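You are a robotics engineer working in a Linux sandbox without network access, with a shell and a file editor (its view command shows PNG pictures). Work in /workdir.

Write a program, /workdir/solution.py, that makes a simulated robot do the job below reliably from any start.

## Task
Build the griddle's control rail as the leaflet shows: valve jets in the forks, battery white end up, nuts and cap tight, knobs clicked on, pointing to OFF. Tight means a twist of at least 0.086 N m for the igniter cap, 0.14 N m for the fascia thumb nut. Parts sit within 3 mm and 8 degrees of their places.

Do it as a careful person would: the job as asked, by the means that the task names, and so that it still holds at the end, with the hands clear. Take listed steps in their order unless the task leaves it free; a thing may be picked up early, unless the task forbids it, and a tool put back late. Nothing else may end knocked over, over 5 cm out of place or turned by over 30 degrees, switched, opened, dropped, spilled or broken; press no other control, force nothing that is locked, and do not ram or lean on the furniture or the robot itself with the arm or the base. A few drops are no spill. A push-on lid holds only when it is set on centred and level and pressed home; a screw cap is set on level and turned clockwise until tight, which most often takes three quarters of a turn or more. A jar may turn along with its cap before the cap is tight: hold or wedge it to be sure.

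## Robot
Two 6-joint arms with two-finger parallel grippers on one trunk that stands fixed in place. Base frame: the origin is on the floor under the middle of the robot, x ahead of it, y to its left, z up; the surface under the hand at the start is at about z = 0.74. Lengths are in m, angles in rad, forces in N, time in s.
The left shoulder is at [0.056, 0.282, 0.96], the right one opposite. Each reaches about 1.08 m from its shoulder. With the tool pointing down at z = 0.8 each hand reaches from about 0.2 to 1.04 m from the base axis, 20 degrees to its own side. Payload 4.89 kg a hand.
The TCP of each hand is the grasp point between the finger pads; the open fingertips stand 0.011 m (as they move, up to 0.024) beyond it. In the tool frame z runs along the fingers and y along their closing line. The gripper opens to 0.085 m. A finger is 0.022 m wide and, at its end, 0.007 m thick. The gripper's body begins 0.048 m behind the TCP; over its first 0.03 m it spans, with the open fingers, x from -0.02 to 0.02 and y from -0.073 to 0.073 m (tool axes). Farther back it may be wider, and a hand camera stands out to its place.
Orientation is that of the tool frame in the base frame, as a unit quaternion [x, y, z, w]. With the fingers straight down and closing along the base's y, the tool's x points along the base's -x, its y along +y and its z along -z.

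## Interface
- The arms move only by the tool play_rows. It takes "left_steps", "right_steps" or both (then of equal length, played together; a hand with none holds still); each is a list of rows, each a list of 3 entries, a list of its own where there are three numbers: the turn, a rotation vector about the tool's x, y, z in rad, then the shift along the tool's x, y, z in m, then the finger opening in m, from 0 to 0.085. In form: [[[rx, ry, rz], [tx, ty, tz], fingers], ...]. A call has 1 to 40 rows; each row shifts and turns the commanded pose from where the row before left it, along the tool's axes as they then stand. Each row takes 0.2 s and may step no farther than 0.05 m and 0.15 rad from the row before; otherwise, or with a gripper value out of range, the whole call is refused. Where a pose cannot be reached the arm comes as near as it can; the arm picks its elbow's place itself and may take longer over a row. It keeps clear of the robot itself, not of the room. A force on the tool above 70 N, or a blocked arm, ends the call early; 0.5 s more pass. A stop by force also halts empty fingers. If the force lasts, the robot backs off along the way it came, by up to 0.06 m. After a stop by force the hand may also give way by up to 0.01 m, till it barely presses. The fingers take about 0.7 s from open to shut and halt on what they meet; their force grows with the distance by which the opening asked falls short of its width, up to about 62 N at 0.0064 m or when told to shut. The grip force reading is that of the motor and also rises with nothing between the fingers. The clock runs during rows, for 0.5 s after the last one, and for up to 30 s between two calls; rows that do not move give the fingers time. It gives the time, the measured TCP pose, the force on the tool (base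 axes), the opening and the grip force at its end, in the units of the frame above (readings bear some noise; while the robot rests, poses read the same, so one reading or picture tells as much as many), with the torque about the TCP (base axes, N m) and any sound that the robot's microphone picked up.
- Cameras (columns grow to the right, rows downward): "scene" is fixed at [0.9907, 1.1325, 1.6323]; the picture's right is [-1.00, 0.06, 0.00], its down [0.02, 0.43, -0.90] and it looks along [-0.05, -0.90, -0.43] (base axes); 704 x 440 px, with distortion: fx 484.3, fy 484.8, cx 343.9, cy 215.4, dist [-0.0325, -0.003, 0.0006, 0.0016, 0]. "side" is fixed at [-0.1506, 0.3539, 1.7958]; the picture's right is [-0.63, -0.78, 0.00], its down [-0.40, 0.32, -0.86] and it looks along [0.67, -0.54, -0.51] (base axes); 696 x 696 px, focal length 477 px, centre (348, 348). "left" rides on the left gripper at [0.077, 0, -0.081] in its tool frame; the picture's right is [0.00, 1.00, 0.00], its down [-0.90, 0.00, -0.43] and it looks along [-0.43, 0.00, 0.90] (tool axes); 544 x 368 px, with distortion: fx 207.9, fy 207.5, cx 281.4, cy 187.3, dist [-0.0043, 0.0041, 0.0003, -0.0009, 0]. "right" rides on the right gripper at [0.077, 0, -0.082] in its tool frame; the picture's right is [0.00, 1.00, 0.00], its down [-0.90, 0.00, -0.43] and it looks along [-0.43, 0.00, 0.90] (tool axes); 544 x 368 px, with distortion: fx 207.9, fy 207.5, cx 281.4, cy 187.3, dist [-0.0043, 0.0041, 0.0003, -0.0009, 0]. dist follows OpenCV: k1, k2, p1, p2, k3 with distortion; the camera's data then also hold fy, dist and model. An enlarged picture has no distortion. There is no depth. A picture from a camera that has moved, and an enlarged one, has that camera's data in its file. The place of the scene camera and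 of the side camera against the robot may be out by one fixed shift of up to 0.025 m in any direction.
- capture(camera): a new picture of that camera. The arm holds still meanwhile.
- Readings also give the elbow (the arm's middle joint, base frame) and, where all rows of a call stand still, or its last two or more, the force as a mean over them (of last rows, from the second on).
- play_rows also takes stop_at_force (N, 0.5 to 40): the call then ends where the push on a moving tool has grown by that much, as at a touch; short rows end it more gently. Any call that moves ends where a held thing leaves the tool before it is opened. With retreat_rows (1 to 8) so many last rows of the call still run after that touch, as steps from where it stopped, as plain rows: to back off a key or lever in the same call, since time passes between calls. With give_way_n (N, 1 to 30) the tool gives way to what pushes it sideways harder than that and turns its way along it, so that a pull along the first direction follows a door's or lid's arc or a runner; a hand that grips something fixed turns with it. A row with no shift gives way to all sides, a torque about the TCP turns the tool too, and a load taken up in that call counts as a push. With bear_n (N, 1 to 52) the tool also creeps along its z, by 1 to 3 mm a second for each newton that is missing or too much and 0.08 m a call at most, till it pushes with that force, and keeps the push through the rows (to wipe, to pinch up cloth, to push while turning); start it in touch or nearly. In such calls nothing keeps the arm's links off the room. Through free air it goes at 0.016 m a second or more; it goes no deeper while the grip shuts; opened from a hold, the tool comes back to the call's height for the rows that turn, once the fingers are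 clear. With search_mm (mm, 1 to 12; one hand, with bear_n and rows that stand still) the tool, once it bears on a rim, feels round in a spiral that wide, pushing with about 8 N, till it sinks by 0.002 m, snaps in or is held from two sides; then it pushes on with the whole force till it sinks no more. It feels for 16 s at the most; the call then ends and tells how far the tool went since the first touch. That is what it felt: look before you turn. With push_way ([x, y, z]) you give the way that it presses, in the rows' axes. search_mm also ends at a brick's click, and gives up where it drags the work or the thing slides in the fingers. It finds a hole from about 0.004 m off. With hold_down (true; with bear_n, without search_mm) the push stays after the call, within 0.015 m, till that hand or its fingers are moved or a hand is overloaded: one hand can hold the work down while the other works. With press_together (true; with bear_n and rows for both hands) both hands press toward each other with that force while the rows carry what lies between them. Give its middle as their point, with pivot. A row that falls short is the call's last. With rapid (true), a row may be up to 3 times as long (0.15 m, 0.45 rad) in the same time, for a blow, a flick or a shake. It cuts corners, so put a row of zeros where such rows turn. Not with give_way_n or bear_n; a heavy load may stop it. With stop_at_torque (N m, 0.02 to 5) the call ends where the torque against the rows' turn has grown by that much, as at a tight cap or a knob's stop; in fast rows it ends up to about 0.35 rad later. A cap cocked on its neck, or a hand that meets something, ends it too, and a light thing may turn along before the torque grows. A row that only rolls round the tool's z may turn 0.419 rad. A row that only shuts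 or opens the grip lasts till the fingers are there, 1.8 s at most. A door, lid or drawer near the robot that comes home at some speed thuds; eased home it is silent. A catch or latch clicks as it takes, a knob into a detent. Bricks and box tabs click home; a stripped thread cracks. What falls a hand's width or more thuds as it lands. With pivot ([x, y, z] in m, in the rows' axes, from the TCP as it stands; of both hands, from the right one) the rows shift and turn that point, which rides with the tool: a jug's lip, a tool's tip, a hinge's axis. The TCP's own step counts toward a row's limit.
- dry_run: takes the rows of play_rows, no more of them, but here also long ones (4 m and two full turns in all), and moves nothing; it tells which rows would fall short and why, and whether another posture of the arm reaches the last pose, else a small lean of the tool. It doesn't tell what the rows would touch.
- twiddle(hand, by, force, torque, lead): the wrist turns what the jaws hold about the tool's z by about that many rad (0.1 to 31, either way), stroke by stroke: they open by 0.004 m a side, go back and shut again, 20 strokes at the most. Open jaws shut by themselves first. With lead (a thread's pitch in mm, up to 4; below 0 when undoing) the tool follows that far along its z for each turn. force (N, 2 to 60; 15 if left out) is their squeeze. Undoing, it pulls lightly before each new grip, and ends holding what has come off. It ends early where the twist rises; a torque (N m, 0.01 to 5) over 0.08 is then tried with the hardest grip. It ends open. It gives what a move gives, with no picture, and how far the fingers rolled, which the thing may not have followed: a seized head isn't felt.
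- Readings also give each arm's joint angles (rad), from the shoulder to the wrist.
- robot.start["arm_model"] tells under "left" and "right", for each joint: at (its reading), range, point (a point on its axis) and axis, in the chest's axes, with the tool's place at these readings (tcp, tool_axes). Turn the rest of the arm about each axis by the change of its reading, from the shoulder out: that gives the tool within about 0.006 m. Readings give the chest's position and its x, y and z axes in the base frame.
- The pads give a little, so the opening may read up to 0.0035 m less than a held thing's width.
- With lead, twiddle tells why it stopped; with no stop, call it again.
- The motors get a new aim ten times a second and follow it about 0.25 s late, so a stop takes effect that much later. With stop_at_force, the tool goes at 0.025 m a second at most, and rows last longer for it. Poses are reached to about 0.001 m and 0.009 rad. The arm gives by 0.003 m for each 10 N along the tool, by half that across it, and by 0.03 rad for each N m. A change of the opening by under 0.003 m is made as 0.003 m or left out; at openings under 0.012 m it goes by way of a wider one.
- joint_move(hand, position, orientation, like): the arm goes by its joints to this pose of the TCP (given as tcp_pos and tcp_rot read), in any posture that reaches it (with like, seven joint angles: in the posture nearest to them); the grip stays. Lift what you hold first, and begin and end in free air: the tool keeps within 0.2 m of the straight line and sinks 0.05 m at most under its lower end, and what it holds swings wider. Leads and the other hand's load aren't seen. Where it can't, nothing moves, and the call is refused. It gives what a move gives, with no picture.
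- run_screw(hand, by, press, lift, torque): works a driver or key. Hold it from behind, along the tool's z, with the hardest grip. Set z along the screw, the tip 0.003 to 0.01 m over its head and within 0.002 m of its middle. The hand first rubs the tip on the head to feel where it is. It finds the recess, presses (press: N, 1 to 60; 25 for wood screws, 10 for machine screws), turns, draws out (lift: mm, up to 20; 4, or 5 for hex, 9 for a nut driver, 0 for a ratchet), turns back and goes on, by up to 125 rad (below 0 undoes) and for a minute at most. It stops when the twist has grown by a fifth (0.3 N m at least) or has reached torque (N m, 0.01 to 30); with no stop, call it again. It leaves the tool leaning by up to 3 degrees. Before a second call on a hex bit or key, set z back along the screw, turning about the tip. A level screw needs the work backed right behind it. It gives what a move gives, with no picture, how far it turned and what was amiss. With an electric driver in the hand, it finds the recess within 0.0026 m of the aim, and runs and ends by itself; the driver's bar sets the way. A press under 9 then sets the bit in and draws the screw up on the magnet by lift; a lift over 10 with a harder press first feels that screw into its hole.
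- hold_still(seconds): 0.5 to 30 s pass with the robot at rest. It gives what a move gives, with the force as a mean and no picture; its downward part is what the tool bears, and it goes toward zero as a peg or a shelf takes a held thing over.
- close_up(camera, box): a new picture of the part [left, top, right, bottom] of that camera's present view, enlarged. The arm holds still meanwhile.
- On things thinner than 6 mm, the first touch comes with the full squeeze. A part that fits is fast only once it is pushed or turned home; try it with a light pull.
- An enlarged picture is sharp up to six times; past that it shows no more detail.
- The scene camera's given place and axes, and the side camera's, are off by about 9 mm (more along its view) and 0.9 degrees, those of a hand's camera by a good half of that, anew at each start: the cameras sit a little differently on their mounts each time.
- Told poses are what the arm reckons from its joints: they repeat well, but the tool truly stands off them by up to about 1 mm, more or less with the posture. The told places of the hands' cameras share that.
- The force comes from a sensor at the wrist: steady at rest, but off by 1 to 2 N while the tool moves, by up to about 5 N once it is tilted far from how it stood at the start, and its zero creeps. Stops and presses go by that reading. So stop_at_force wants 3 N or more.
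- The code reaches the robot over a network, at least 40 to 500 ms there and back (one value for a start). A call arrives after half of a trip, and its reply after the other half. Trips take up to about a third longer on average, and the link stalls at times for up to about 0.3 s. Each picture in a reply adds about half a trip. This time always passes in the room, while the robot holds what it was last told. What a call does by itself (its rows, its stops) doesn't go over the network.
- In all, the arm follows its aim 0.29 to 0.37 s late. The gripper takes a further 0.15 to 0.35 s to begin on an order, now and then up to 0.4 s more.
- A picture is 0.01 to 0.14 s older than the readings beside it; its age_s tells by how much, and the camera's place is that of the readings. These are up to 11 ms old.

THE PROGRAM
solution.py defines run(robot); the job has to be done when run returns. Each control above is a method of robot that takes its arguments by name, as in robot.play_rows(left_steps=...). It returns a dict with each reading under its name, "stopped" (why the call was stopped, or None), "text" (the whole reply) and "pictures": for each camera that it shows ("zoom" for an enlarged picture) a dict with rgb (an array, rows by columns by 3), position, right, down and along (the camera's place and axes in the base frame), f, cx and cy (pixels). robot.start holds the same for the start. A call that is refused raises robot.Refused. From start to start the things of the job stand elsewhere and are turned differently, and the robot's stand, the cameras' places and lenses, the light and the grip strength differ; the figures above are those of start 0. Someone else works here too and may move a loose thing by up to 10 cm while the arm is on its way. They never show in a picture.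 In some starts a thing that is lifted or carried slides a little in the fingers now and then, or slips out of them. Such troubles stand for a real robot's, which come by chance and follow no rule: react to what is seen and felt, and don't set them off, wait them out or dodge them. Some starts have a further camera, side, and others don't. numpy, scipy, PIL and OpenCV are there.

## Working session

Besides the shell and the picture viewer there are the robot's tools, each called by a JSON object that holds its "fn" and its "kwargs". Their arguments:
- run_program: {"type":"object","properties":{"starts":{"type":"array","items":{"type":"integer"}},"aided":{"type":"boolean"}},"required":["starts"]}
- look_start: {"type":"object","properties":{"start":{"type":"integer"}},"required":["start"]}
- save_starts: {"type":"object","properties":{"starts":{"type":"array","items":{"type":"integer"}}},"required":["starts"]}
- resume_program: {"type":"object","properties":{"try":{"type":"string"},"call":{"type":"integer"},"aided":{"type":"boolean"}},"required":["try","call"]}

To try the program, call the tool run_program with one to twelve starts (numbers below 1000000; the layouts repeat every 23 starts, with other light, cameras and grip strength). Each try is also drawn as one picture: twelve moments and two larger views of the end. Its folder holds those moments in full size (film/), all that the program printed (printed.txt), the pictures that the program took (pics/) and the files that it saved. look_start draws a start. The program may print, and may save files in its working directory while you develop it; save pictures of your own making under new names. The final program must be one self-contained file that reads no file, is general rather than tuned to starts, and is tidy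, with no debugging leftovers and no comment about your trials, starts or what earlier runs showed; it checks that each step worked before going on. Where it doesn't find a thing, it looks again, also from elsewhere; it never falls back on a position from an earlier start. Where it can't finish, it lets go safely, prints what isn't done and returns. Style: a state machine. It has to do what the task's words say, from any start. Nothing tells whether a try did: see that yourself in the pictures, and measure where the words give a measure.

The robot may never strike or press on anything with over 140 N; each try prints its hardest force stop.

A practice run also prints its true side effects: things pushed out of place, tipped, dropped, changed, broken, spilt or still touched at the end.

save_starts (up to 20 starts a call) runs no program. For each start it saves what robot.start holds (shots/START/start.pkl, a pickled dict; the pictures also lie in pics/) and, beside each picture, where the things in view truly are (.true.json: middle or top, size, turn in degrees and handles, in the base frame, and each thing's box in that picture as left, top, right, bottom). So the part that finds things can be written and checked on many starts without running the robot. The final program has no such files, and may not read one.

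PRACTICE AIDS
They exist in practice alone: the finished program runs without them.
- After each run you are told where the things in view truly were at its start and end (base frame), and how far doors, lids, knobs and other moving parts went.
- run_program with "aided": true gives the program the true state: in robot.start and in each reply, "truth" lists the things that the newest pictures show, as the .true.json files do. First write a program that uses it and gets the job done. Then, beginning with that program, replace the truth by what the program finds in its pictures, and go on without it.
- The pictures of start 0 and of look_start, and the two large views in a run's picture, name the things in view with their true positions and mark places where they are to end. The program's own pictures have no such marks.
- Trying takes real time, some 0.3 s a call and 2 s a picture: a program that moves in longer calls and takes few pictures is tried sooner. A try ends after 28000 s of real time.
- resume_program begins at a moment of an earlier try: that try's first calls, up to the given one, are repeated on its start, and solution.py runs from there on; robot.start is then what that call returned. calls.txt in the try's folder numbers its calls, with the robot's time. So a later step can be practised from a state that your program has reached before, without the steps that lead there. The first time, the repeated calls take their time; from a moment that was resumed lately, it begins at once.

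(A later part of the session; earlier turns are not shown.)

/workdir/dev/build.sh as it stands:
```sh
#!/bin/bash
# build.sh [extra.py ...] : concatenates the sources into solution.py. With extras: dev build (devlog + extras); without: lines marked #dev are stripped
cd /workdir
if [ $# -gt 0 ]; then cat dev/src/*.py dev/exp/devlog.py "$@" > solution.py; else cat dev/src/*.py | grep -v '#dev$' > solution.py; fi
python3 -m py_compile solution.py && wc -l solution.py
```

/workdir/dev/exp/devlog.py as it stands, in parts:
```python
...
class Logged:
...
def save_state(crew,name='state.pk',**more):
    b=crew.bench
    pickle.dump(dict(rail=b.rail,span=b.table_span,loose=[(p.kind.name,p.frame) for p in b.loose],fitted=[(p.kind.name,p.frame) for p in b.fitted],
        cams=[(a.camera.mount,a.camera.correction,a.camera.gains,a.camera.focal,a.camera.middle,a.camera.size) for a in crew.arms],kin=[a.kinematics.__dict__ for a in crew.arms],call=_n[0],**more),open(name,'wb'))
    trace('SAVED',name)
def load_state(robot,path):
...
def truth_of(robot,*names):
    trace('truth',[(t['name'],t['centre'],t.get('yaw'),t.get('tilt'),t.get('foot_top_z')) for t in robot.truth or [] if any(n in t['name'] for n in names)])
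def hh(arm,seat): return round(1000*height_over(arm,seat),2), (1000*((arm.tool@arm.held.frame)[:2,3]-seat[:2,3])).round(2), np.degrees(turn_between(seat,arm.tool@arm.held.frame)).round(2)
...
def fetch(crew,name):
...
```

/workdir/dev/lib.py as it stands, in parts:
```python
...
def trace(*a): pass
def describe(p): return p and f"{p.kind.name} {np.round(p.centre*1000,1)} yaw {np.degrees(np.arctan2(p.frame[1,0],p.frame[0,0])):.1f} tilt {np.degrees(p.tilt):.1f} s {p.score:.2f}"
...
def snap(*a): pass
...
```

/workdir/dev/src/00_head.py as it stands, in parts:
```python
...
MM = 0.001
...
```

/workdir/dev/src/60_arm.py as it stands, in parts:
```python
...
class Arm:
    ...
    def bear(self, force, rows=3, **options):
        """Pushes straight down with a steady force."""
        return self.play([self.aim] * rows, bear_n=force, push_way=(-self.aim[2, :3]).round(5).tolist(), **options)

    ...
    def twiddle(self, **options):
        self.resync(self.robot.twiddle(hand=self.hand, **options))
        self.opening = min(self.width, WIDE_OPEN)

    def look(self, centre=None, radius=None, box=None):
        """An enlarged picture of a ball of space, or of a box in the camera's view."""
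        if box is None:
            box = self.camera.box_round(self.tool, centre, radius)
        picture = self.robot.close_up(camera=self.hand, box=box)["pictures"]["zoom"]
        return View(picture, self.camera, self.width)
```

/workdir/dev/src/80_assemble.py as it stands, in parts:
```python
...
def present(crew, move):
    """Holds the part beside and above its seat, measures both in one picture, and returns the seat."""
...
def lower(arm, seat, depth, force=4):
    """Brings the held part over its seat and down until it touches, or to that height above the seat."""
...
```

```bash
cd /workdir/dev/src; cat 70_plan.py 75_handle.py 77_haul.py 80_assemble.py
```

```text
# --------------------------------------------------------------------------
# Planning how a part gets from where it lies to its place
# --------------------------------------------------------------------------

MARGINS = (4 * MM, 2.5 * MM, 1.2 * MM)
STEEPEST = np.radians(62)
HOVER, EASY_REACH = 22 * MM, 0.89


@dataclass
class Move:
    """One pick and one put: to the part's place, or to a spot from which that is easier."""
    arm: Arm
    part: Part
    grip: Grip
    target: np.ndarray
    margin: float
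    final: bool


def lean_of(tool):
    return angle_between(tool[:3, 2], -Z)


def strain(arm, tool):
    """How awkward a pose is: leaning, the wrist rolled far, the camera turned away from the robot."""
    return lean_of(tool) + 0.1 * abs(arm.kinematics.roll(tool)) + 0.1 * tool[0, 0]


class Planner:
    """Plans the next move of one part. With another part given, it only gets out of that one's way."""

    def __init__(self, crew, part, in_way_of=None):
        self.crew, self.part, self.kind, self.in_way_of = crew, part, part.kind, in_way_of
        self.room = Room(crew.bench, without=[part])
        self.seats = crew.bench.open_seats(part.kind)

    @functools.cache
    def put(self, arm, seat, grip):
        """The easiest of a seat's equal poses at which the arm can put the part with that grip, or None."""
        targets = [self.seats[seat] @ pose(turn(Z, angle)) for angle in spins(self.kind)]
        targets = [target for target in targets if arm.kinematics.reaches(
            target @ grip.tool, shifted(target @ grip.tool, (self.kind.entry + HOVER) * Z))]
        for target in sorted(targets, key=lambda target: strain(arm, target @ grip.tool)):
            if self.room.admits(arm, shifted(target @ grip.tool, self.kind.drop * Z), grip.width, MARGINS[-1]):
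                return target
        return None

    def placers(self):
        """The arms that can put the part in a seat."""
        return [arm for arm in self.crew.arms if any(self.put(arm, seat, grip) is not None
                for seat in range(len(self.seats)) for grip in fitting_grips(self.kind))]

    def remoteness(self, point):
        return min((np.linalg.norm((point - arm.kinematics.base)[:2]) for arm in self.placers), default=0)

    def direct(self, frame, margin):
        """The move from that pose straight to a seat, or None."""
        side = frame[1, 3]
        takes = {arm: sorted((grip for grip in fitting_grips(self.kind) if lean_of(frame @ grip.tool) < STEEPEST
                              and arm.kinematics.reaches(frame @ grip.tool)),
                             key=lambda grip: strain(arm, frame @ grip.tool) - 100 * grip.bearing)
                 for arm in self.placers}
        admitted = functools.cache(lambda arm, grip: self.room.admits(arm, frame @ grip.tool, grip.width, margin))
        for seat in sorted(range(len(self.seats)), key=lambda seat: -abs(self.seats[seat][1, 3] - side)):
            for arm in sorted(takes, key=lambda arm: -arm.side * (side + self.seats[seat][1, 3])):
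                for grip in takes[arm]:
                    if self.put(arm, seat, grip) is not None and admitted(arm, grip):
                        return Move(arm, self.part, grip, self.put(arm, seat, grip), margin, True)
        return None

    def rest(self, grip, standing):
        """The pose in which the held part is set down, standing or on its side, before any turn about the vertical."""
        across = grip.tool[:3, 1]
        up = np.cross(across, Z)
        up *= -np.sign(up @ grip.tool[:3, 2])
        rest = pose(None if standing else np.array([np.cross(across, up), across, up]))
        return shifted(rest, -self.kind.shape.lowest(rest) * Z)

    def firm_grips(self, arm, frame, margin, standing):
        """Grips that the arm can take at that pose, with the rest that each leads to; the best first, one of a sort."""
        grips, tools = all_grips(self.kind)
        now = np.arccos(np.clip(-tools[:, :3, 2] @ frame[2, :3], -1, 1))
        then = np.arccos(np.clip(-tools[:, 2, 2] if standing else np.hypot(tools[:, 0, 2], tools[:, 1, 2]), -1, 1))
        usable = (np.maximum(now, then) < STEEPEST) & (np.abs(tools[:, :3, 1] @ frame[2, :3]) < 0.3)
        costs = np.maximum(now, then) + 0.2 * (now + then) - 60 * np.minimum([grip.bearing for grip in grips], 0.012)
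        sorts = set()
        for index in np.flatnonzero(usable)[np.argsort(costs[usable], kind="stable")]:
            grip = grips[index]
            sort = tuple(np.round(grip.tool[:3, ::2], 1).ravel())
            if sort not in sorts and self.room.admits(arm, frame @ grip.tool, grip.width, margin):
                rest = self.rest(grip, standing)
                lacking = 2 * MM - gripper_shape(grip.width).lowest(rest @ grip.tool)
                if lacking < (3 * MM if self.kind.name == "nut" else 0):
                    sorts.add(sort)
                    yield grip, shifted(rest, max(lacking, 0) * Z)

    def set_downs(self, arm, grip, rest):
        """Poses on free spots at which the held part can be set down, a few to a spot."""
        held = self.part.frame @ grip.tool
        rest = shifted(rest, -carry(rest, self.kind.shape.centre) * [1, 1, 0])
        for spot in self.spots:
            turned = [pose(turn(Z, yaw), spot) @ rest for yaw in np.arange(0, 6.28, np.pi / 6)]
            turned = sorted((frame for frame in turned if arm.kinematics.reaches(frame @ grip.tool)),
                            key=lambda frame: strain(arm, frame @ grip.tool)
                            + 0.1 * np.linalg.norm(turn_between(held, frame @ grip.tool)))
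            yield from itertools.islice((frame for frame in turned if self.room.admits(
                arm, frame @ grip.tool, grip.width, MARGINS[0])), 3)

    def spots(self):
        """Free spots, well apart; first those on the way to a seat, in easy reach and far from the table's edge."""
        spots = self.room.spots(self.kind.shape.radius + 0.012)
        if self.in_way_of:
            spots = spots[self.in_way_of.distances(spots) > 0.1]
        costs = (np.linalg.norm(spots - self.part.centre, axis=1)
                 + np.min([np.linalg.norm(spots - seat[:3, 3], axis=1) for seat in self.seats], axis=0)
                 + 0.1 * ~self.crew.bench.on_board(spots, -0.035)
                 + [self.remoteness(spot) > EASY_REACH for spot in spots])
        chosen = []
        for spot in spots[np.argsort(costs)]:
            if all(np.linalg.norm(spot - other) > 0.024 for other in chosen):
                chosen.append(spot)
        return chosen

    def staged(self, margin, standing, wanted, tries):
        """The move to a spot at which the part stands, or lies on its side, in a way that is wanted."""
        for arm in sorted(self.crew.arms, key=lambda arm: -arm.side * self.part.centre[1]):
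            for grip, rest in itertools.islice(self.firm_grips(arm, self.part.frame, margin, standing), 4):
                for target in itertools.islice(self.set_downs(arm, grip, rest), tries):
                    if wanted(target):
                        return Move(arm, self.part, grip, target, margin, False)
        return None

    def can_stand_up(self, frame):
        """Whether the part, if it lay at that pose, could be stood up in one move."""
        return any(next(self.firm_grips(arm, frame, MARGINS[0], True), None) for arm in self.crew.arms)

    def options(self):
        """Moves, or None where there is no such move, from the best sort to the worst."""
        part = self.part
        if not self.in_way_of:
            yield from (self.direct(part.frame, margin) for margin in MARGINS)
        if self.kind.name == "fascia":
            yield plan_haul(self)
            return
        if part.tilt < 2 * STEEPEST:
            yield from (self.staged(margin, True, lambda frame: self.direct(frame, MARGINS[0]), 18) for margin in MARGINS)
            if part.tilt > 0.1 or self.in_way_of:
                yield from (self.staged(margin, True, lambda frame: True, 1) for margin in MARGINS)
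        if part.tilt > 1.4:
            yield from (self.staged(margin, False, self.can_stand_up, 4) for margin in MARGINS)

    def next_move(self):
        return next(filter(None, self.options()), None)


def plan_step(crew, kind):
    """The next move for any loose part of a kind; where all are hemmed in, one that takes a neighbour away."""
    bench = crew.bench
    parts = sorted((part for part in bench.loose if part.kind is kind), key=lambda part: (part.tilt > 0.1, -part.score))
    for part in parts:
        if move := Planner(crew, part).next_move():
            return move
    for part in parts:
        reach = 0.2 if kind.name == "fascia" else 0.08
        for other in sorted(bench.loose, key=lambda other: part.distances(other.centre[None])[0]):
            if other is not part and other.kind.name != "fascia" and part.distances(other.centre[None])[0] < reach:
                if move := Planner(crew, other, in_way_of=part).next_move():
                    return move
    raise Setback(f"there is no way to take a {kind.name}" if parts else f"no loose {kind.name} is known")

# --------------------------------------------------------------------------
# Picking parts up and setting them down
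# --------------------------------------------------------------------------

def refind(part, views, bench):
    """Corrects a loose part's pose by new views. Where they do not show it about as it lay, it is forgotten."""
    shape, frame = part.body
    others = bench.bodies(without=[part])
    freedom = slack(1e-4 if abs(frame[2, 2]) > 0.9999 else 0.03, 0.2, 0.005, 0.0006)
    reaches = (9, 6) * (shape is FASCIA) + (4, 3, 2, 1.3, 0.8, 0.6)
    found = Part(part.kind, fit(shape, frame, views, freedom, reaches, np.eye(3), others))
    found.score = verdict(found, [Chart(view, bench, others) for view in views], bench, others)
    trace("refound", describe(found), 1000 * (found.centre - part.centre))  #dev
    snap("refound", views[0], [found.body])  #dev
    if found.score < FAIR_SCORE:
        bench.loose.remove(part)
        raise Setback(f"the {part.kind.name} is not where it was")
    if not part.kind.period:
        found.frame[:3, :3] = swing(frame[:3, 2], found.frame[:3, 2]) @ frame[:3, :3]
    part.frame = found.frame


def pick_up(crew, move):
    """Looks at the part once more from just above it, takes it and lifts it."""
    arm, part, grip, bench = move.arm, move.part, move.grip, crew.bench
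    arm.opening = opening_for(grip.width, move.margin)
    crew.travel(arm, backed(part.frame @ grip.tool, STANDOFF))
    refind(part, [arm.look(part.centre, part.kind.shape.radius + 0.012)], bench)
    tool = part.frame @ grip.tool
    arm.go(backed(tool, STANDOFF - 0.005))
    if arm.touch(tool, 5, step=0.005):
        arm.go(backed(tool, STANDOFF))
        bench.loose.remove(part)
        raise Setback(f"the fingers met something on the way to the {part.kind.name}")
    arm.follow([tool])
    arm.set_fingers(0)
    bench.loose.remove(part)
    trace("shut", grip.width, arm.width)  #dev
    if not grip.width - 4.5 * MM < arm.width < grip.width + 2 * MM:
        arm.set_fingers(opening_for(max(grip.width, arm.width), move.margin))
        arm.go(backed(tool, STANDOFF))
        raise Setback(f"the fingers did not close well on the {part.kind.name}")
    arm.held = Part(part.kind, inverse(grip.tool))
    arm.go(shifted(tool, 0.03 * Z), step=0.012)


def measure_hold(arm, view):
    """Finds how the held part really sits between the fingers, in which it may have slid and turned."""
    held, tool = arm.held, view.tool
    shape, centre = held.kind.shape, carry(tool, held.centre)
    spin = 0.01 if held.kind.name in ("valve", "fascia") else 0.1

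    def trial(pitch, slide, give):
        guess = pose(turn(tool[:3, 1], pitch), centre - slide * Z) @ pose(None, -centre) @ tool @ held.frame
        freedom = np.array([0.01, 0.06 * give, spin, 0.003 * give, 0.0004, 0.003])
        frame = fit(shape, guess, [view], freedom, axes=tool[:3, :3])
        return Part(held.kind, inverse(tool) @ frame, edge_support(shape, frame, [view]))

    slides, pitches = np.arange(0, 0.0125, 0.003), np.array([0, 1, -1, 2, -2]) * 0.006 / shape.radius
    straight = max((trial(0, slide, 0.1) for slide in slides), key=lambda part: part.score)
    askew = max((trial(pitch, slide, 1) for pitch in pitches for slide in slides), key=lambda part: part.score)
    best = straight if straight.score > askew.score - 0.025 else askew
    for p in (straight, askew): trace("hold", round(p.score, 2), p is best, tw(pose(None, held.centre), pose(p.frame[:3, :3] @ held.frame[:3, :3].T, p.centre)))  #dev
    if best.score < 0.35:
        raise Setback(f"the {held.kind.name} is not seen between the fingers")
    arm.held = best


def let_go(arm, margin, retreat=STANDOFF):
    """Opens the fingers and draws them back. Returns the part as it was left."""
    part = Part(arm.held.kind, arm.tool @ arm.held.frame)
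    arm.set_fingers(opening_for(arm.width + MM, margin))
    arm.held = None
    arm.go(backed(arm.aim, retreat), step=0.025)
    return part


def put_down(crew, move):
    """Sets the held part down at the move's target."""
    arm, bench = move.arm, crew.bench
    crew.travel(arm, shifted(move.target @ inverse(arm.held.frame), 0.03 * Z))
    measure_hold(arm, arm.look(carry(arm.tool, arm.held.centre), arm.held.kind.shape.radius + 0.015))
    tool = aligned(arm, move.target)
    arm.go(shifted(tool, 0.025 * Z))
    if arm.touch(shifted(tool, 0.004 * Z), 4, step=0.005):
        arm.go(shifted(tool, 0.03 * Z))
        raise Setback("the spot for setting a part down is not free")
    arm.touch(shifted(tool, -0.004 * Z), 3, step=0.001)
    part = let_go(arm, MARGINS[0])
    part.frame = shifted(move.target, (part.centre - carry(move.target, part.kind.shape.centre)) * [1, 1, 0])
    bench.loose.append(part)


def aligned(arm, target):
    """The tool pose that has the held part at the target; a round part's own spin is left out."""
    frame = arm.held.frame
    if not arm.held.kind.period:
        now = arm.aim @ frame
        target = pose(swing(now[:3, 2], target[:3, 2]) @ now[:3, :3], target[:3, 3])
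    return target @ inverse(frame)

# --------------------------------------------------------------------------
# Where one hand cannot reach the fascia's middle, both hands bring it nearer: their shut fingers
# lean forward and press on its ends
# --------------------------------------------------------------------------

HAUL_LIFT, HAUL_GAP, HAUL_PRESS = 18 * MM, 6 * MM, 14
FASCIA_END, FASCIA_UNDERSIDE = 215 * MM, 9.3 * MM
SHUT_FINGERS = block("black", (-11, 11), (-7.4, 7.4), (-6, fingertip(0) / MM)).corners


@dataclass
class Haul:
    """Each hand's pose in the fascia's frame, and the fascia's poses on the way and at the end."""
    part: Part
    holds: list
    way: list
    target: np.ndarray


def end_holds(arm, frame, bench):
    """The poses, in the fascia's frame, at which a hand's shut fingertips meet the end on its side."""
    facing = np.sign(frame[1, 1])
    end = facing * arm.side
    holds = []
    for forward, outward, azimuth in sorted(itertools.product(np.arange(0, 1, 0.12), (0.08, 0.33), np.arange(4)),
                                            key=lambda angles: angles[0] + angles[1] + 0.1 * (angles[2] % 2)):
        hold = pose(turn(X, -end * outward) @ turn(Y, -facing * forward) @ turn(Z, azimuth * np.pi / 2) @ TOOL_DOWN,
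                    (0, end * FASCIA_END, 0.02))
        for _ in range(3):
            corners = carry(frame @ hold, SHUT_FINGERS)
            hold = shifted(hold, (1.2 * MM - np.min(corners[:, 2] - bench.ground(corners, 3 * MM))) * Z)
            corners = carry(hold, SHUT_FINGERS) - FASCIA_UNDERSIDE * Z
            cut = np.array([a + (b - a) * a[2] / (a[2] - b[2]) for a in corners for b in corners if a[2] < 0 < b[2]])
            if not len(cut):
                break
            inner = cut[end * cut[:, 1] < np.min(end * cut[:, 1]) + 0.3 * MM]
            middle = (inner[:, 0].min() + inner[:, 0].max()) / 2
            hold = shifted(hold, (0.04 * frame[2, 0] - middle, end * FASCIA_END - inner[0, 1], 0))
        else:
            holds.append(hold)
    return holds


def beside(tool, frame, distance):
    """A hand's pose moved outward, along the fascia."""
    return shifted(tool, distance * frame[:3, 1] * np.sign((tool - frame)[:3, 3] @ frame[:3, 1]))


def haul_way(start, target):
    """Up, across and down. The fascia keeps whatever lean it has until it is let go."""
    yaw = angle_about(Z, start[:3, 1], target[:3, 1])
    end = pose(turn(Z, yaw) @ start[:3, :3], target[:3, 3])
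    end = shifted(end, (target[2, 3] - FASCIA.lowest(end)) * Z)
    level = max(FASCIA.lowest(start), target[2, 3] - BOARD_HEIGHT) + HAUL_LIFT
    return [start] + [shifted(frame, (level - FASCIA.lowest(frame)) * Z) for frame in (start, end)] + [end]


def plan_haul(planner):
    """The shortest haul to where one hand can take the fascia; failing that, one that brings it nearer."""
    crew, room, start = planner.crew, planner.room, planner.part.frame
    bench = crew.bench
    holds = [[hold for hold in end_holds(arm, start, bench) if all(room.takes_shut(arm, tool, MARGINS[1]) for tool in (
        start @ hold, beside(start @ hold, start, HAUL_GAP), shifted(beside(start @ hold, start, HAUL_GAP), 0.05 * Z)))]
             for arm in crew.arms]
    if start[2, 2] < 0.9 or not all(holds):
        return None
    rotation = bench.rail[:3, :3] @ turn(Z, np.pi * (start[1, 1] < 0))
    targets = [pose(rotation, place)
               for place in Plan(bench.rail, (0.087, 0.145), (-0.3, 0.3), 0.01).points[:, ::2].reshape(-1, 3)]
    ready = (target for target in sorted(targets, key=lambda target: gap(target, start))
             if all(planner.direct(shifted(target, offset), MARGINS[0]) for offset in (0.004 * X, -0.004 * X)))
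    nearer = sorted((target for target in targets
                     if planner.remoteness(target[:3, 3]) < planner.remoteness(start[:3, 3]) - 0.015),
                    key=lambda target: planner.remoteness(target[:3, 3]))
    for target in itertools.chain(ready, nearer):
        way = haul_way(start, target)
        frames = [way[-1]] + [blend(way[1], way[2], share) for share in np.linspace(1, 0.1, 6)]
        if all(room.off_things(FASCIA, frame, 6 * MM) >= 6 * MM for frame in [target] + frames):
            chosen = [next((hold for hold in choice if all(room.takes_shut(arm, tool, MARGINS[0]) for tool in (
                beside(way[-1] @ hold, way[-1], HAUL_GAP), *(frame @ hold for frame in frames)))), None)
                      for arm, choice in zip(crew.arms, holds)]
            if all(hold is not None for hold in chosen):
                return Haul(planner.part, chosen, way, target)
    return None


def carry_out(crew, haul):
    """Sets both hands at the fascia's ends, carries it between them and draws them off."""
    part, bench, views = haul.part, crew.bench, []
    for arm, hold in zip(crew.arms, haul.holds):
        arm.opening = 0.0
        crew.travel(arm, shifted(beside(part.frame @ hold, part.frame, HAUL_GAP), 0.05 * Z), alone=not views)
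        views.append(arm.look(carry(part.frame, hold[:3, 3] * [0, 0.85, 0]), 0.09))
    refind(part, views, bench)
    way = haul_way(part.frame, haul.target)
    for arm, hold in zip(crew.arms, haul.holds):
        tool = beside(part.frame @ hold, part.frame, HAUL_GAP)
        arm.go(shifted(tool, 0.04 * Z))
        if arm.touch(shifted(tool, 0.002 * Z), 6, step=0.005):
            raise Setback("the fingers met something beside the fascia")
        arm.follow([tool])
    crew.play_both([arm.line(arm.aim, part.frame @ hold, 1) * 2 for arm, hold in zip(crew.arms, haul.holds)])
    frames = [way[0]] * 5
    for start, end, step in zip(way, way[1:], (0.006, 0.016, 0.005)):
        frames += crew.arms[0].line(start, end, max(step, gap(start, end) / 20))
    bench.loose.remove(part)
    crew.play_both([[frame @ inverse(way[0]) @ arm.aim for frame in frames] for arm in crew.arms],
                   bear_n=HAUL_PRESS, press_together=True)
    crew.play_both([[beside(arm.aim, way[-1], share * 0.012) for share in (0.3, 0.6, 1, 1)] for arm in crew.arms])
    crew.play_both([[shifted(arm.aim, share * 0.06 * Z) for share in (0.3, 0.6, 1)] for arm in crew.arms])
    part.frame = haul.target
    bench.loose.append(part)

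# --------------------------------------------------------------------------
# Putting parts in their places
# --------------------------------------------------------------------------

SEATED = 2 * MM


def counterpart(bench, seat):
    """The body that a part meets at its seat: the highest one fitted there, or else the rail."""
    below = [part for part in bench.fitted if part.kind.name in ("valve", "barrel")
             and np.linalg.norm((part.frame - seat)[:2, 3]) < 0.01]
    return below[0].body if below else (RAIL, bench.rail)


def present(crew, move):
    """Holds the part beside and above its seat, measures both in one picture, and returns the seat."""
    arm, bench, kind, seat = move.arm, crew.bench, move.part.kind, move.target
    tool = seat @ inverse(arm.held.frame)
    long = kind.name == "fascia"
    aside = -0.09 * seat[:3, 0] if long else -0.03 * tool[:3, 0]
    hover = shifted(tool, (kind.entry + HOVER) * Z + aside)
    hover[:3, 3] = arm.kinematics.drawn_in(hover[:3, 3], hover[:3, 2])[0]
    crew.travel(arm, hover)
    view = arm.look(0.65 * carry(arm.tool, arm.held.centre) + 0.35 * seat[:3, 3], 0.2 if long else 0.06)
    measure_hold(arm, view)
    held = kind.shape, view.tool @ arm.held.frame
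    built = [(RAIL, bench.rail)] + [part.body for part in bench.fitted]
    motion = displacement(built, pose(None, seat[:3, 3]), [view], slack(1e-4, 0.01 if long else 1e-4, 0.003, 0.001),
                          (3, 2, 1.3, 0.8, 0.6), [held])
    shape, frame = counterpart(bench, seat)
    trace("seat", tw(seat, motion @ seat))  #dev
    if not long:
        others = [held] + [(other, motion @ place) for other, place in built if place is not frame]
        motion = displacement([(shape, motion @ frame)], pose(None, seat[:3, 3]), [view],
                              slack(1e-4, 1e-4, 0.001, 1e-5), (1.3, 0.8, 0.6), others) @ motion
    trace("seat", tw(seat, motion @ seat))  #dev
    snap("present", view, [(s, motion @ f) for s, f in built] + [held])  #dev
    return motion @ seat


def height_over(arm, seat):
    return float(((arm.tool @ arm.held.frame)[:3, 3] - seat[:3, 3]) @ Z)


def lower(arm, seat, depth, force=4):
    """Brings the held part over its seat and down until it touches, or to that height above the seat."""
    tool = aligned(arm, seat)
    arm.go(shifted(tool, max(arm.aim[2, 3] - tool[2, 3], 0) * Z))
    arm.go(shifted(tool, (arm.held.kind.entry + 0.004) * Z))
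    arm.follow([shifted(tool, (arm.held.kind.entry + 0.003) * Z)])
    return arm.touch(shifted(tool, depth * Z), force, step=0.002)


def push_home(arm, seat, force):
    """Feels for the way in where the part does not slide in by itself, and presses it home."""
    lower(arm, seat, -3 * MM)
    trace("touch", hh(arm, seat))  #dev
    if height_over(arm, seat) > SEATED:
        arm.bear(force, search_mm=4)
        trace("search", hh(arm, seat))  #dev
    arm.bear(force, rows=5)
    trace("bear", hh(arm, seat))  #dev
    arm.bear(2, rows=5)


def is_home(arm, seat):
    """Whether the held part is down on its seat. One that seems too high may only have slid in the fingers."""
    if height_over(arm, seat) > SEATED:
        measure_hold(arm, arm.look(carry(arm.tool, arm.held.centre), min(arm.held.kind.shape.radius + 0.015, 0.12)))
    return height_over(arm, seat) < SEATED


def check_seated(crew, arm, part, seat):
    """Looks at a part that has just been let go, and counts it as fitted if it sits in its place."""
    bench, shape = crew.bench, part.kind.shape
    view, others = arm.look(carry(seat, shape.centre), min(shape.radius + 0.02, 0.2)), bench.bodies()
    frame = fit(shape, seat, [view], slack(0.02, 0.05, 0.002, 0.002), others=others)
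    score = edge_support(shape, frame, [view], others)
    trace("after", round(score, 2), tw(seat, frame))  #dev
    snap("after", view, [(shape, frame)] + others[:1] + [p.body for p in bench.fitted])  #dev
    return score > FAIR_SCORE and gap(frame, seat) < 2.5 * MM and np.linalg.norm(turn_between(seat, frame)) < 0.1
```

```bash
cd /workdir/dev/exp; cat devlog.py e1.py e4.py; cat ../lib.py
```

```text
# ---- dev only ----
import pickle, time as _time, os as _os
np.set_printoptions(precision=4, suppress=True, linewidth=200)
_log=open('log.txt','w',buffering=1); _n=[0]
def trace(*a): print(f'[{_n[0]}]',*[round(float(x),4) if isinstance(x,(float,np.floating)) else x for x in a],file=_log)
def tw(a,b): return np.r_[np.degrees(turn_between(a,b)),1000*(b[:3,3]-a[:3,3])].round(2)
def describe(p):
    if p is None: return 'none'
    return f"{p.kind.name} {np.round(p.centre*1000,1)} yaw {np.degrees(np.arctan2(p.frame[1,0],p.frame[0,0])):.1f} tilt {np.degrees(p.tilt):.1f} s {p.score:.2f}"
class Logged:
    def __init__(s,r): s.r=r; s.start=r.start; s.Refused=r.Refused; s.truth=r.start.get('truth'); s.pics=0
    def __getattr__(s,name):
        f=getattr(s.r,name)
        def g(**k):
            _n[0]+=1; r=f(**k)
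            if 'truth' in r: s.truth=r['truth']
            h=k.get('hand') or k.get('camera') or ('left' if 'left_steps' in k else 'right')
            o={a:b for a,b in k.items() if not a.endswith('_steps') and a not in('hand','camera')}
            if name in('close_up','capture'): trace('   *',name,h,f"t={r.get('time')}"); return r
            loud=name!='play_rows' or o or r['stopped']
            txt=' | '.join(l for l in r['text'].splitlines() if l and not l.startswith(('left_','right_','time','chest','truth','left joints allow','right joints allow')))
            trace('   >' if loud else '   .',name if name!='play_rows' else len(k.get(h+'_steps',[])),h[0],o or '',np.round(np.array(r[h+'_tcp_pos'])*1000,1),'F',np.round(r[h+'_ft_force'],1),'M',np.round(r[h+'_moment'],2),'w',r[h+'_opening'],txt[:500])
            return r
        return g
def save_state(crew,name='state.pk',**more):
    b=crew.bench
    pickle.dump(dict(rail=b.rail,span=b.table_span,loose=[(p.kind.name,p.frame) for p in b.loose],fitted=[(p.kind.name,p.frame) for p in b.fitted],
        cams=[(a.camera.mount,a.camera.correction,a.camera.gains,a.camera.focal,a.camera.middle,a.camera.size) for a in crew.arms],kin=[a.kinematics.__dict__ for a in crew.arms],call=_n[0],**more),open(name,'wb'))
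    trace('SAVED',name)
def load_state(robot,path):
    s=pickle.load(open(path,'rb')); crew=Crew.__new__(Crew); crew.arms=[]; crew.surveys=1
    rep=robot.hold_still(seconds=0.5)
    for h,c,k in zip(HANDS,s['cams'],s['kin']):
        a=Arm.__new__(Arm); a.robot,a.hand,a.reply=robot,h,rep; a.kinematics=Kinematics.__new__(Kinematics); a.kinematics.__dict__=k
        a.aim,a.doubt,a.opening,a.side,a.held=a.tool,1.0,min(a.width,WIDE_OPEN),(1 if h=='left' else -1),None
        a.camera=Camera.__new__(Camera); a.camera.mount,a.camera.correction,a.camera.gains,a.camera.focal,a.camera.middle,a.camera.size=c; crew.arms.append(a)
    b=crew.bench=Bench.__new__(Bench); b.rail,b.table_span=s['rail'],s['span']
    b.loose=[Part(KINDS[n],f) for n,f in s['loose']]; b.fitted=[Part(KINDS[n],f) for n,f in s['fitted']]
    _n[0]=s['call']+1
    return crew,s
def snap(name,view,items):
    im=view.rgb.copy()
    for k,(shape,frame) in enumerate(items):
        e=Edges.of(shape,frame,view,items[:k]+items[k+1:]).seek(0.7*MM)
        for p,s in zip(e.pixels,e.support()): cv2.circle(im,tuple(np.round(p*16).astype(int)),14,(0,255,0) if s>0.5 else (255,0,255),-1,cv2.LINE_AA,4)
    cv2.imwrite(f'{name}_{_n[0]}.jpg',im[...,::-1])
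def truth_of(robot,*names):
    trace('truth',[(t['name'],t['centre'],t.get('yaw'),t.get('tilt'),t.get('foot_top_z')) for t in robot.truth or [] if any(n in t['name'] for n in names)])
def hh(arm,seat): return round(1000*height_over(arm,seat),2), (1000*((arm.tool@arm.held.frame)[:2,3]-seat[:2,3])).round(2), np.degrees(turn_between(seat,arm.tool@arm.held.frame)).round(2)
def refresh(crew):
    crew.take_stock(crew.survey(),False)
    for p in crew.bench.loose: trace('HAVE',describe(p))
def fetch(crew,name):
    for _ in range(8):
        try:
            move=plan_step(crew,KINDS[name])
            if isinstance(move,Haul): trace('HAUL',move.target[:3,3]); carry_out(crew,move); continue
            trace('MOVE',describe(move.part),move.arm.hand,move.final,move.target[:3,3]); pick_up(crew,move)
            if move.final: return move
            put_down(crew,move)
        except Setback as e:
            trace('SETBACK',e)
            if any(a.held for a in crew.arms): raise
            refresh(crew)
def done(crew,move,seat):
    p=let_go(move.arm,0.003); ok=check_seated(crew,move.arm,p,seat); p.frame=move.target; crew.bench.fitted.append(p); trace('DONE',p.kind.name,ok); save_state(crew,f'state{len(crew.bench.fitted)}.pk')
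def setup(crew):
    views=crew.survey()
    rail=calibrate(find_board(views,TABLE_LEVEL),views,(16,12,9,6,4,3))
    for arm in crew.arms: balance(arm.camera,views,rail)
    ends=[]
    for arm in crew.arms[::-1]:
        r=crew.gauge(arm,rail,views); ends.append(carry(r,(0,0.16*arm.side,0)))
    d=ends[1]-ends[0]
    crew.bench=Bench(pose(turn(Z,np.arctan2(-d[0],d[1])),np.mean(ends,0)),views)
    trace('rail',tw(np.eye(4),crew.bench.rail),crew.bench.table_span)
    crew.take_stock(views,False)
    for p in crew.bench.loose: trace('HAVE',describe(p))
    print('missing',[k.name for k in KINDS.values() if crew.bench.missing(k)])
def run(robot):
    robot=Logged(robot); crew=Crew(robot); setup(crew); save_state(crew)
    for p in crew.bench.loose:
        if p.kind.name=='fascia': continue
        t=_time.time(); m=Planner(crew,p).next_move()
        trace('PLAN',describe(p),m and (m.arm.hand,m.final,round(m.margin,4),round(np.degrees(lean_of(p.frame@m.grip.tool))),round(np.degrees(lean_of(m.target@m.grip.tool))),round(m.grip.bearing*1e3,1),m.target[:3,3].round(3)),round(_time.time()-t,1))
def run(robot):
    robot=Logged(robot); crew,_=load_state(robot,'/workdir/runs/009_start0/state.pk'); bench=crew.bench
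    bench.loose=[p for p in bench.loose if p.score==0 and not(p.kind.name=='nut' and p.tilt>1)]
    for name in ('barrel','valve','valve','valve','valve','fascia'):
        move=fetch(crew,name); arm=move.arm; seat=present(crew,move)
        push_home(arm,seat,15); trace('home',is_home(arm,seat),hh(arm,seat))
        done(crew,move,seat)
    truth_of(robot,'valve','barrel','rail','fascia')
"""dev helpers: loads the sources into this namespace"""
import glob as _g, pickle, time, sys
for _f in sorted(_g.glob('/workdir/dev/src/*.py')):
    exec(compile(open(_f).read(), _f, 'exec'))
np.set_printoptions(precision=4, suppress=True, linewidth=160)
def load(n):
    d=pickle.load(open(f'/workdir/data/{n}.pkl','rb')); s=d['start']
    cams={h:Camera(s['pictures'][h],pose(Rotation.from_quat(s[h+'_tcp_rot']).as_matrix(),s[h+'_tcp_pos'])) for h in HANDS}
    for v in d['views']: v['view']=View(v['picture'],cams[v['hand']],v['opening'])
    d['cams']=cams
    return d
def tile(ims,cols,out='/tmp/m.png',scale=1.0,labels=None):
    ims=[cv2.resize(np.ascontiguousarray(i),None,fx=scale,fy=scale,interpolation=cv2.INTER_AREA if scale<1 else cv2.INTER_CUBIC) for i in ims]
    H=max(i.shape[0] for i in ims);W=max(i.shape[1] for i in ims)
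    o=np.zeros(((len(ims)+cols-1)//cols*H,cols*W,3),np.uint8)
    for k,i in enumerate(ims):
        if labels: cv2.putText(i,str(labels[k]),(3,14),0,0.45,(255,255,0),1)
        o[k//cols*H:k//cols*H+i.shape[0],k%cols*W:k%cols*W+i.shape[1]]=i
    cv2.imwrite(out,o[:,:,::-1])
def overlay(view,items,zoom=1,others=()):
    im=cv2.resize(view.rgb,None,fx=zoom,fy=zoom,interpolation=cv2.INTER_CUBIC) if zoom!=1 else view.rgb.copy()
    for shape,frame in items:
        e=Edges.of(shape,frame,view,others).seek(0.7*MM)
        for p,s in zip((e.pixels+0.5)*zoom-0.5,e.support()):
            cv2.circle(im,tuple(np.round(p*16).astype(int)),16,(0,255,0) if s>0.5 else (255,0,255),-1,cv2.LINE_AA,4)
    return im
def load_cal(n):
    d=load(n); q,cal=pickle.load(open('/workdir/data/cal.pk','rb'))
    for h in HANDS: d['cams'][h].correction=cal[n,h]
    return d
def hulls(view,shape,frame,im=None):
    im=view.rgb.copy() if im is None else im
    for s in shape.solids:
        p,z=view.project(carry(frame,s.corners))
        if z.min()>0.005: cv2.polylines(im,[cv2.convexHull(np.round(p).astype(np.int32))],True,(0,255,0),1)
    return im
def load2(n):
    d=load(n); cal=pickle.load(open('/workdir/data/cal2.pk','rb'))
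    for h in HANDS: _,d['cams'][h].correction,d['cams'][h].gains=cal[n,h]
    d['rail']=pose(None,[*cal[n,'right'][0][:2,3],0.752]); return d
def tw(a,b): return np.r_[np.degrees(turn_between(a,b)),1000*(b[:3,3]-a[:3,3])].round(2)
def trace(*a): pass
def describe(p): return p and f"{p.kind.name} {np.round(p.centre*1000,1)} yaw {np.degrees(np.arctan2(p.frame[1,0],p.frame[0,0])):.1f} tilt {np.degrees(p.tilt):.1f} s {p.score:.2f}"
import json as _json
def snap(*a): pass
def run_views(run,state):
    """views of a run's zoom pictures (in order), with the calibration of a saved state"""
    s=pickle.load(open(state,'rb')); cams=[]
    for c in s['cams']:
        cam=Camera.__new__(Camera); cam.mount,cam.correction,cam.gains,cam.focal,cam.middle,cam.size=c; cams.append(cam)
    return s,cams,sorted(_g.glob(f'/workdir/runs/{run}/pics/*_zoom.png'))
def view_of(path,cam,opening):
    j=_json.load(open(path[:-4]+'.json')); j['rgb']=cv2.imread(path)[...,::-1]; return View(j,cam,opening)
```

View /workdir/start0/pics/000_scene.png

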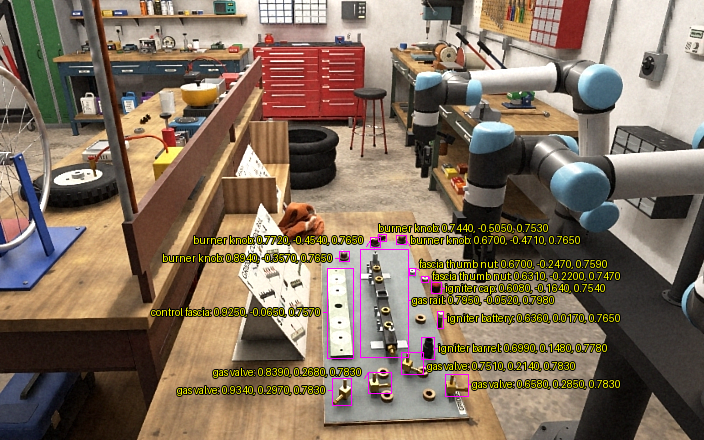

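```bash
cd /workdir; ls runs/012_start0 runs/012_start0/film | head -80; tail -30 runs/012_start0/log.txt | cut -c1-400; tail -5 runs/012_start0/calls.txt | cut -c1-200; cat shots/0/pics/000_scene.true.json | head -c 3500
```

```text
runs/012_start0:
after_132.jpg
after_151.jpg
after_170.jpg
after_246.jpg
after_265.jpg
after_300.jpg
calls.txt
film
film.png
log.txt
pics
present_123.jpg
present_141.jpg
present_160.jpg
present_236.jpg
present_255.jpg
present_290.jpg
printed.txt
refound_116.jpg
refound_134.jpg
refound_153.jpg
refound_172.jpg
refound_186.jpg
refound_201.jpg
refound_229.jpg
refound_248.jpg
refound_270.jpg
refound_283.jpg
solution.py
state1.pk
state2.pk
state3.pk
state4.pk
state5.pk
state6.pk

runs/012_start0/film:
00_191s.png
01_213s.png
02_242s.png
03_256s.png
04_287s.png
05_329s.png
06_370s.png
07_415s.png
08_461s.png
09_486s.png
10_544s.png
11_577s.png
[284]    . 2 r  [921.3 -82.8 832.9] F [ 1.2 -0.7  0.1] M [0.09 0.19 0.05] w 0.0692 
[285]    > 12 r {'stop_at_force': 5} [921.8 -70.6 774.3] F [ 1.4 -0.3  0.2] M [0.04 0.2  0.04] w 0.0692 
[286]    . 2 r  [921.9 -70.7 774.3] F [1.6 0.  0.4] M [-0.01  0.24  0.05] w 0.0692 
[287]    . 1 r  [922.  -70.8 774.5] F [ 0.2 -0.8  0.7] M [0.03 0.16 0.02] w 0.058 
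[287] shut 0.058 0.058
[288]    . 4 r  [921.7 -70.7 803.8] F [ 1.2 -0.5 -2.9] M [0.06 0.16 0.03] w 0.058 
[289]    . 8 r  [703.4 -69.9 898. ] F [ 1.5 -0.3 -2.3] M [0.01 0.22 0.05] w 0.058 
[290]    * close_up right t=None
[290] hold 0.89 True [-0.19  0.04 -0.11  0.76 -0.36 -0.05]
[290] hold 0.9 False [-0.21  0.06 -0.11  0.95 -0.35 -0.21]
[290] seat [ 0.    0.   -0.22 -0.75 -1.15  0.16]
[290] seat [ 0.    0.   -0.22 -0.75 -1.15  0.16]
[291]    . 3 r  [792.6 -70.3 897.9] F [ 1.1  0.  -2.2] M [-0.03  0.17  0.04] w 0.058 
[292]    . 2 r  [792.6 -70.  880.2] F [ 1.3 -0.4 -2.7] M [0.04 0.19 0.05] w 0.058 
[293]    . 2 r  [792.6 -69.8 879.3] F [ 1.1 -0.1 -2.6] M [0.01 0.16 0.04] w 0.058 
[294]    > 21 r {'stop_at_force': 4} [793.4 -70.4 849.8] F [ 1.3  0.4 -1. ] M [0.19 0.17 0.06] w 0.058 stopped in row 18 (right hand): the force on the tool changed by as much as was asked; the commanded pose now lies on the row's line, as far along as the tool got
[294] touch (8.41, array([ 0.64, -0.2 ]), array([ 0.27, -0.05,  0.05]))
[295]    > 3 r {'bear_n': 15, 'push_way': [0.2041, 0.00364, 0.97894], 'search_mm': 4} [794.4 -69.2 841.3] F [ 0.8 -0.5  0.8] M [0.06 0.24 0.06] w 0.058 the right tool went since the first touch: [0.0008, 0.001, -0.0082] | stopped in row 3 (right hand): it sank and bears again, or is held from two sides; the commanded pose is now the measured one
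[295] search (-0.21, array([ 1.61, -0.08]), array([-2.42,  0.1 , -0.59]))
[296]    > 5 r {'bear_n': 15, 'push_way': [0.15788, 0.00148, 0.98746]} [794.4 -69.2 841.3] F [-1.3 -1.1 13.2] M [-0.04  0.42  0.06] w 0.058 
[296] bear (-0.21, array([ 1.61, -0.08]), array([-2.42,  0.1 , -0.59]))
[297]    > 5 r {'bear_n': 2, 'push_way': [0.15788, 0.00148, 0.98746]} [794.3 -69.2 841.3] F [ 1.4  0.1 -0.4] M [-0.04  0.24  0.02] w 0.058 
[297] home True (-0.21, array([ 1.51, -0.08]), array([-2.42,  0.1 , -0.59]))
[298]    . 1 r  [794.4 -69.2 841.3] F [ 2.  -0.3 -0.1] M [0.04 0.26 0.05] w 0.0683 
[299]    . 4 r  [794.  -79.9 905.3] F [1.5 0.4 0. ] M [-0.06  0.21  0.04] w 0.0683 
[300]    * close_up right t=None
[300] after 0.84 [ 0.13 -0.05 -0.67  0.23  1.01  0.26]
[300] DONE fascia True
[300] SAVED state6.pk
[300] truth [('gas valve', [0.808, -0.146, 0.823], -90.0, 0, [0.792, 0.854]), ('gas valve', [0.808, -0.211, 0.823], -90.0, 0, [0.792, 0.854]), ('gas valve', [0.81, 0.079, 0.823], -91.0, 0, [0.792, 0.854]), ('gas valve', [0.81, 0.015, 0.823], -90.0, 0, [0.792, 0.854]), ('igniter barrel', [0.794, -0.066, 0.818], -90.0, 0, [0.792, 0.845]), ('control fascia', [0.794, -0.065, 0.824], -91.0, 0, [0.819, 
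296 572.1 s play_rows
297 573.8 s play_rows
298 575.1 s play_rows
299 576.6 s play_rows
300 576.7 s close_up
{"time_s": 0.0, "things": [{"name": "gas valve", "centre": [0.934, 0.297, 0.783], "size": [0.022, 0.052, 0.062], "yaw": -42.0, "tilt": 0, "foot_top_z": [0.752, 0.813], "box": [332, 378, 351, 405]}, {"name": "gas valve", "centre": [0.751, 0.214, 0.783], "size": [0.022, 0.052, 0.062], "yaw": 58.0, "tilt": 0, "foot_top_z": [0.752, 0.813], "box": [401, 352, 423, 374]}, {"name": "gas valve", "centre": [0.658, 0.285, 0.783], "size": [0.022, 0.052, 0.062], "yaw": 84.0, "tilt": 0, "foot_top_z": [0.752, 0.813], "box": [445, 374, 468, 396]}, {"name": "gas valve", "centre": [0.839, 0.268, 0.783], "size": [0.022, 0.052, 0.062], "yaw": 95.0, "tilt": 0, "foot_top_z": [0.752, 0.813], "box": [368, 372, 391, 393]}, {"name": "igniter barrel", "centre": [0.699, 0.148, 0.778], "size": [0.027, 0.027, 0.053], "yaw": -30.0, "tilt": 0, "foot_top_z": [0.752, 0.805], "box": [421, 337, 434, 359]}, {"name": "igniter battery", "centre": [0.636, 0.017, 0.765], "size": [0.014, 0.014, 0.05], "yaw": -115.0, "tilt": 0, "foot_top_z": [0.74, 0.791], "box": [437, 311, 443, 328]}, {"name": "control fascia", "centre": [0.925, -0.065, 0.757], "size": [0.43, 0.058, 0.011], "yaw": -90.0, "tilt": 0, "foot_top_z": [0.752, 0.763], "box": [327, 268, 353, 358]}, {"name": "burner knob", "centre": [0.744, -0.505, 0.753], "size": [0.036, 0.037, 0.026], "yaw": 88.0, "tilt": 0, "foot_top_z": [0.74, 0.766], "box": [378, 234, 386, 241]}, {"name": "burner knob", "centre": [0.67, -0.471, 0.765], "size": [0.036, 0.037, 0.026], "yaw": 120.0, "tilt": 0, "foot_top_z": [0.752, 0.778], "box": [396, 235, 406, 244]}, {"name": "burner knob", "centre": [0.894, -0.357, 0.765], "size": [0.036, 0.037, 0.026], "yaw": -160.0, "tilt":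 0, "foot_top_z": [0.752, 0.778], "box": [339, 251, 349, 261]}, {"name": "burner knob", "centre": [0.772, -0.454, 0.765], "size": [0.036, 0.037, 0.026], "yaw": -91.0, "tilt": 0, "foot_top_z": [0.752, 0.778], "box": [370, 237, 380, 247]}, {"name": "igniter cap", "centre": [0.608, -0.164, 0.754], "size": [0.029, 0.029, 0.028], "yaw": -98.0, "tilt": 0, "foot_top_z": [0.74, 0.768], "box": [431, 282, 441, 293]}, {"name": "fascia thumb nut", "centre": [0.631, -0.22, 0.747], "size": [0.022, 0.022, 0.014], "yaw": 64.0, "tilt": 0, "foot_top_z": [0.74, 0.754], "box": [421, 276, 428, 282]}, {"name": "fascia thumb nut", "centre": [0.67, -0.247, 0.759], "size": [0.022, 0.022, 0.014], "yaw": -84.0, "tilt": 0, "foot_top_z": [0.752, 0.766], "box": [409, 268, 415, 275]}, {"name": "gas rail", "centre": [0.795, -0.052, 0.798], "size": [0.446, 0.1, 0.092], "yaw": -90.0, "tilt": 0, "foot_top_z": [0.752, 0.844], "box": [360, 249, 408, 357]}]}
```

```bash
cd /workdir/dev; cat > exp/e5.py <<'EOF'
def run(robot):
    robot=Logged(robot); crew,_=load_state(robot,'/workdir/runs/012_start0/state6.pk'); bench=crew.bench
    for p in bench.loose: trace('HAVE',describe(p))
    move=fetch(crew,'nut'); arm=move.arm; seat=present(crew,move)
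    save_state(crew,'pre.pk',seat=seat,held=arm.held.frame,hand=arm.hand,target=move.target)
    lower(arm,seat,-3*MM); trace('touch',hh(arm,seat))
    arm.bear(5,rows=4); trace('bear',hh(arm,seat))
    snap('on',arm.look(seat[:3,3],0.04),[])
    truth_of(robot,'nut')
    arm.bear(2,rows=4); trace('bear',hh(arm,seat))
    for k in range(5):
        arm.twiddle(by=6.3,force=15,torque=0.16,lead=1.0); trace('twiddled',hh(arm,seat)); trace(arm.reply['text'][-600:])
        snap('tw',arm.look(seat[:3,3],0.04),[]); truth_of(robot,'nut','rail')
        if arm.reply['stopped']: break
EOF
./build.sh dev/exp/e5.py
```

```text
2188 solution.py
```

{"fn": "resume_program", "kwargs": {"try": "012_start0", "call": 300, "aided": true}}

```text
start 0: the program crashed; ended at 555 s after 3 calls; force stops 1, the hardest at 70 N; side effects: none; picture: runs/013_start0/film.png
truly, at the start (base frame, m): gas valve middle [0.934, 0.297, 0.783], turned -42.0 degrees; gas valve middle [0.751, 0.214, 0.783], turned 58.0 degrees; gas valve middle [0.658, 0.285, 0.783], turned 84.0 degrees; gas valve middle [0.839, 0.268, 0.783], turned 95.0 degrees; igniter barrel middle [0.699, 0.148, 0.778], turned -30.0 degrees; igniter battery middle [0.636, 0.017, 0.765], turned -115.0 degrees; control fascia middle [0.925, -0.065, 0.757], turned -90.0 degrees; burner knob middle [0.744, -0.505, 0.753], turned 88.0 degrees; burner knob middle [0.67, -0.471, 0.765], turned 120.0 degrees; burner knob middle [0.894, -0.357, 0.765], turned -160.0 degrees; burner knob middle [0.772, -0.454, 0.765], turned -91.0 degrees; igniter cap middle [0.608, -0.164, 0.754], turned -98.0 degrees; fascia thumb nut middle [0.631, -0.22, 0.747], turned 64.0 degrees; fascia thumb nut middle [0.67,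 -0.247, 0.759], turned -84.0 degrees; gas rail middle [0.795, -0.052, 0.798], turned -90.0 degrees
truly, at the end (base frame, m): gas valve middle [0.978, 0.282, 0.763], turned -108.0 degrees; gas valve middle [0.779, 0.25, 0.763], turned -22.0 degrees; gas valve middle [0.632, 0.327, 0.749], turned -2.0 degrees; gas valve middle [0.851, 0.287, 0.763], turned -5.0 degrees; igniter barrel middle [0.691, -0.01, 0.817], turned -73.0 degrees; igniter battery middle [0.636, 0.017, 0.765], turned -115.0 degrees; control fascia middle [0.932, -0.065, 0.757], turned -91.0 degrees; burner knob middle [0.744, -0.505, 0.753], turned 88.0 degrees; burner knob middle [0.671, -0.466, 0.765], turned 119.0 degrees; burner knob middle [0.896, -0.356, 0.765], turned -161.0 degrees; burner knob middle [0.773, -0.451, 0.765], turned -92.0 degrees; igniter cap middle [0.608, -0.164, 0.754], turned -98.0 degrees; fascia thumb nut middle [0.631, -0.22, 0.747], turned 64.0 degrees; fascia thumb nut middle [0.674, -0.242, 0.759], turned -85.0 degrees
Traceback (most recent call last):
  File "solution.py", line 2166, in fetch
    trace('MOVE',describe(move.part),move.arm.hand,move.final,move.target[:3,3]); pick_up(crew,move)
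                                                                                  ~~~~~~~^^^^^^^^^^^
  File "solution.py", line 1839, in pick_up
    crew.travel(arm, backed(part.frame @ grip.tool, STANDOFF))
    ~~~~~~~~~~~^^^^^^^^^^^^^^^^^^^^^^^^^^^^^^^^^^^^^^^^^^^^^^^
  File "solution.py", line 1527, in travel
    rows = arm.sweep(start, arm.raised(target, level))
  File "solution.py", line 1428, in sweep
    rolls = kinematics.roll(start), kinematics.roll(end)
            ~~~~~~~~~~~~~~~^^^^^^^
  File "solution.py", line 179, in roll
    _, axes = self.drawn_in(tool[:3, 3], tool[:3, 2])
              ~~~~~~~~~~~~~^^^^^^^^^^^^^^^^^^^^^^^^^^
  File "solution.py", line 190, in drawn_in
    raise Setback("a pose on the way is out of reach")
<run_path>.Setback: a pose on the way is out of reach

During handling of the above exception, another exception occurred:

Traceback (most recent call last):
  File "solution.py", line 2178, in run
    move=fetch(crew,'nut'); arm=move.arm; seat=present(crew,move)
  File "solution.py", line 2172, in fetch
    refresh(crew)
    ~~~~~~~^^^^^^
  File "solution.py", line 2159, in refresh
    crew.take_stock(crew.survey(),False)
                    ~~~~~~~~~~~^^
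  File "solution.py", line 1553, in survey
    arm.go_over(tool, HIGH_LEVEL)
    ~~~~~~~~~~~^^^^^^^^^^^^^^^^^^
  File "solution.py", line 1459, in go_over
    for row in self.sweep(start, end)])
               ~~~~~~~~~~^^^^^^^^^^^^
  File "solution.py", line 1428, in sweep
    rolls = kinematics.roll(start), kinematics.roll(end)
            ~~~~~~~~~~~~~~~^^^^^^^
  File "solution.py", line 179, in roll
    _, axes = self.drawn_in(tool[:3, 3], tool[:3, 2])
              ~~~~~~~~~~~~~^^^^^^^^^^^^^^^^^^^^^^^^^^
  File "solution.py", line 190, in drawn_in
    raise Setback("a pose on the way is out of reach")
<run_path>.Setback: a pose on the way is out of reach
```

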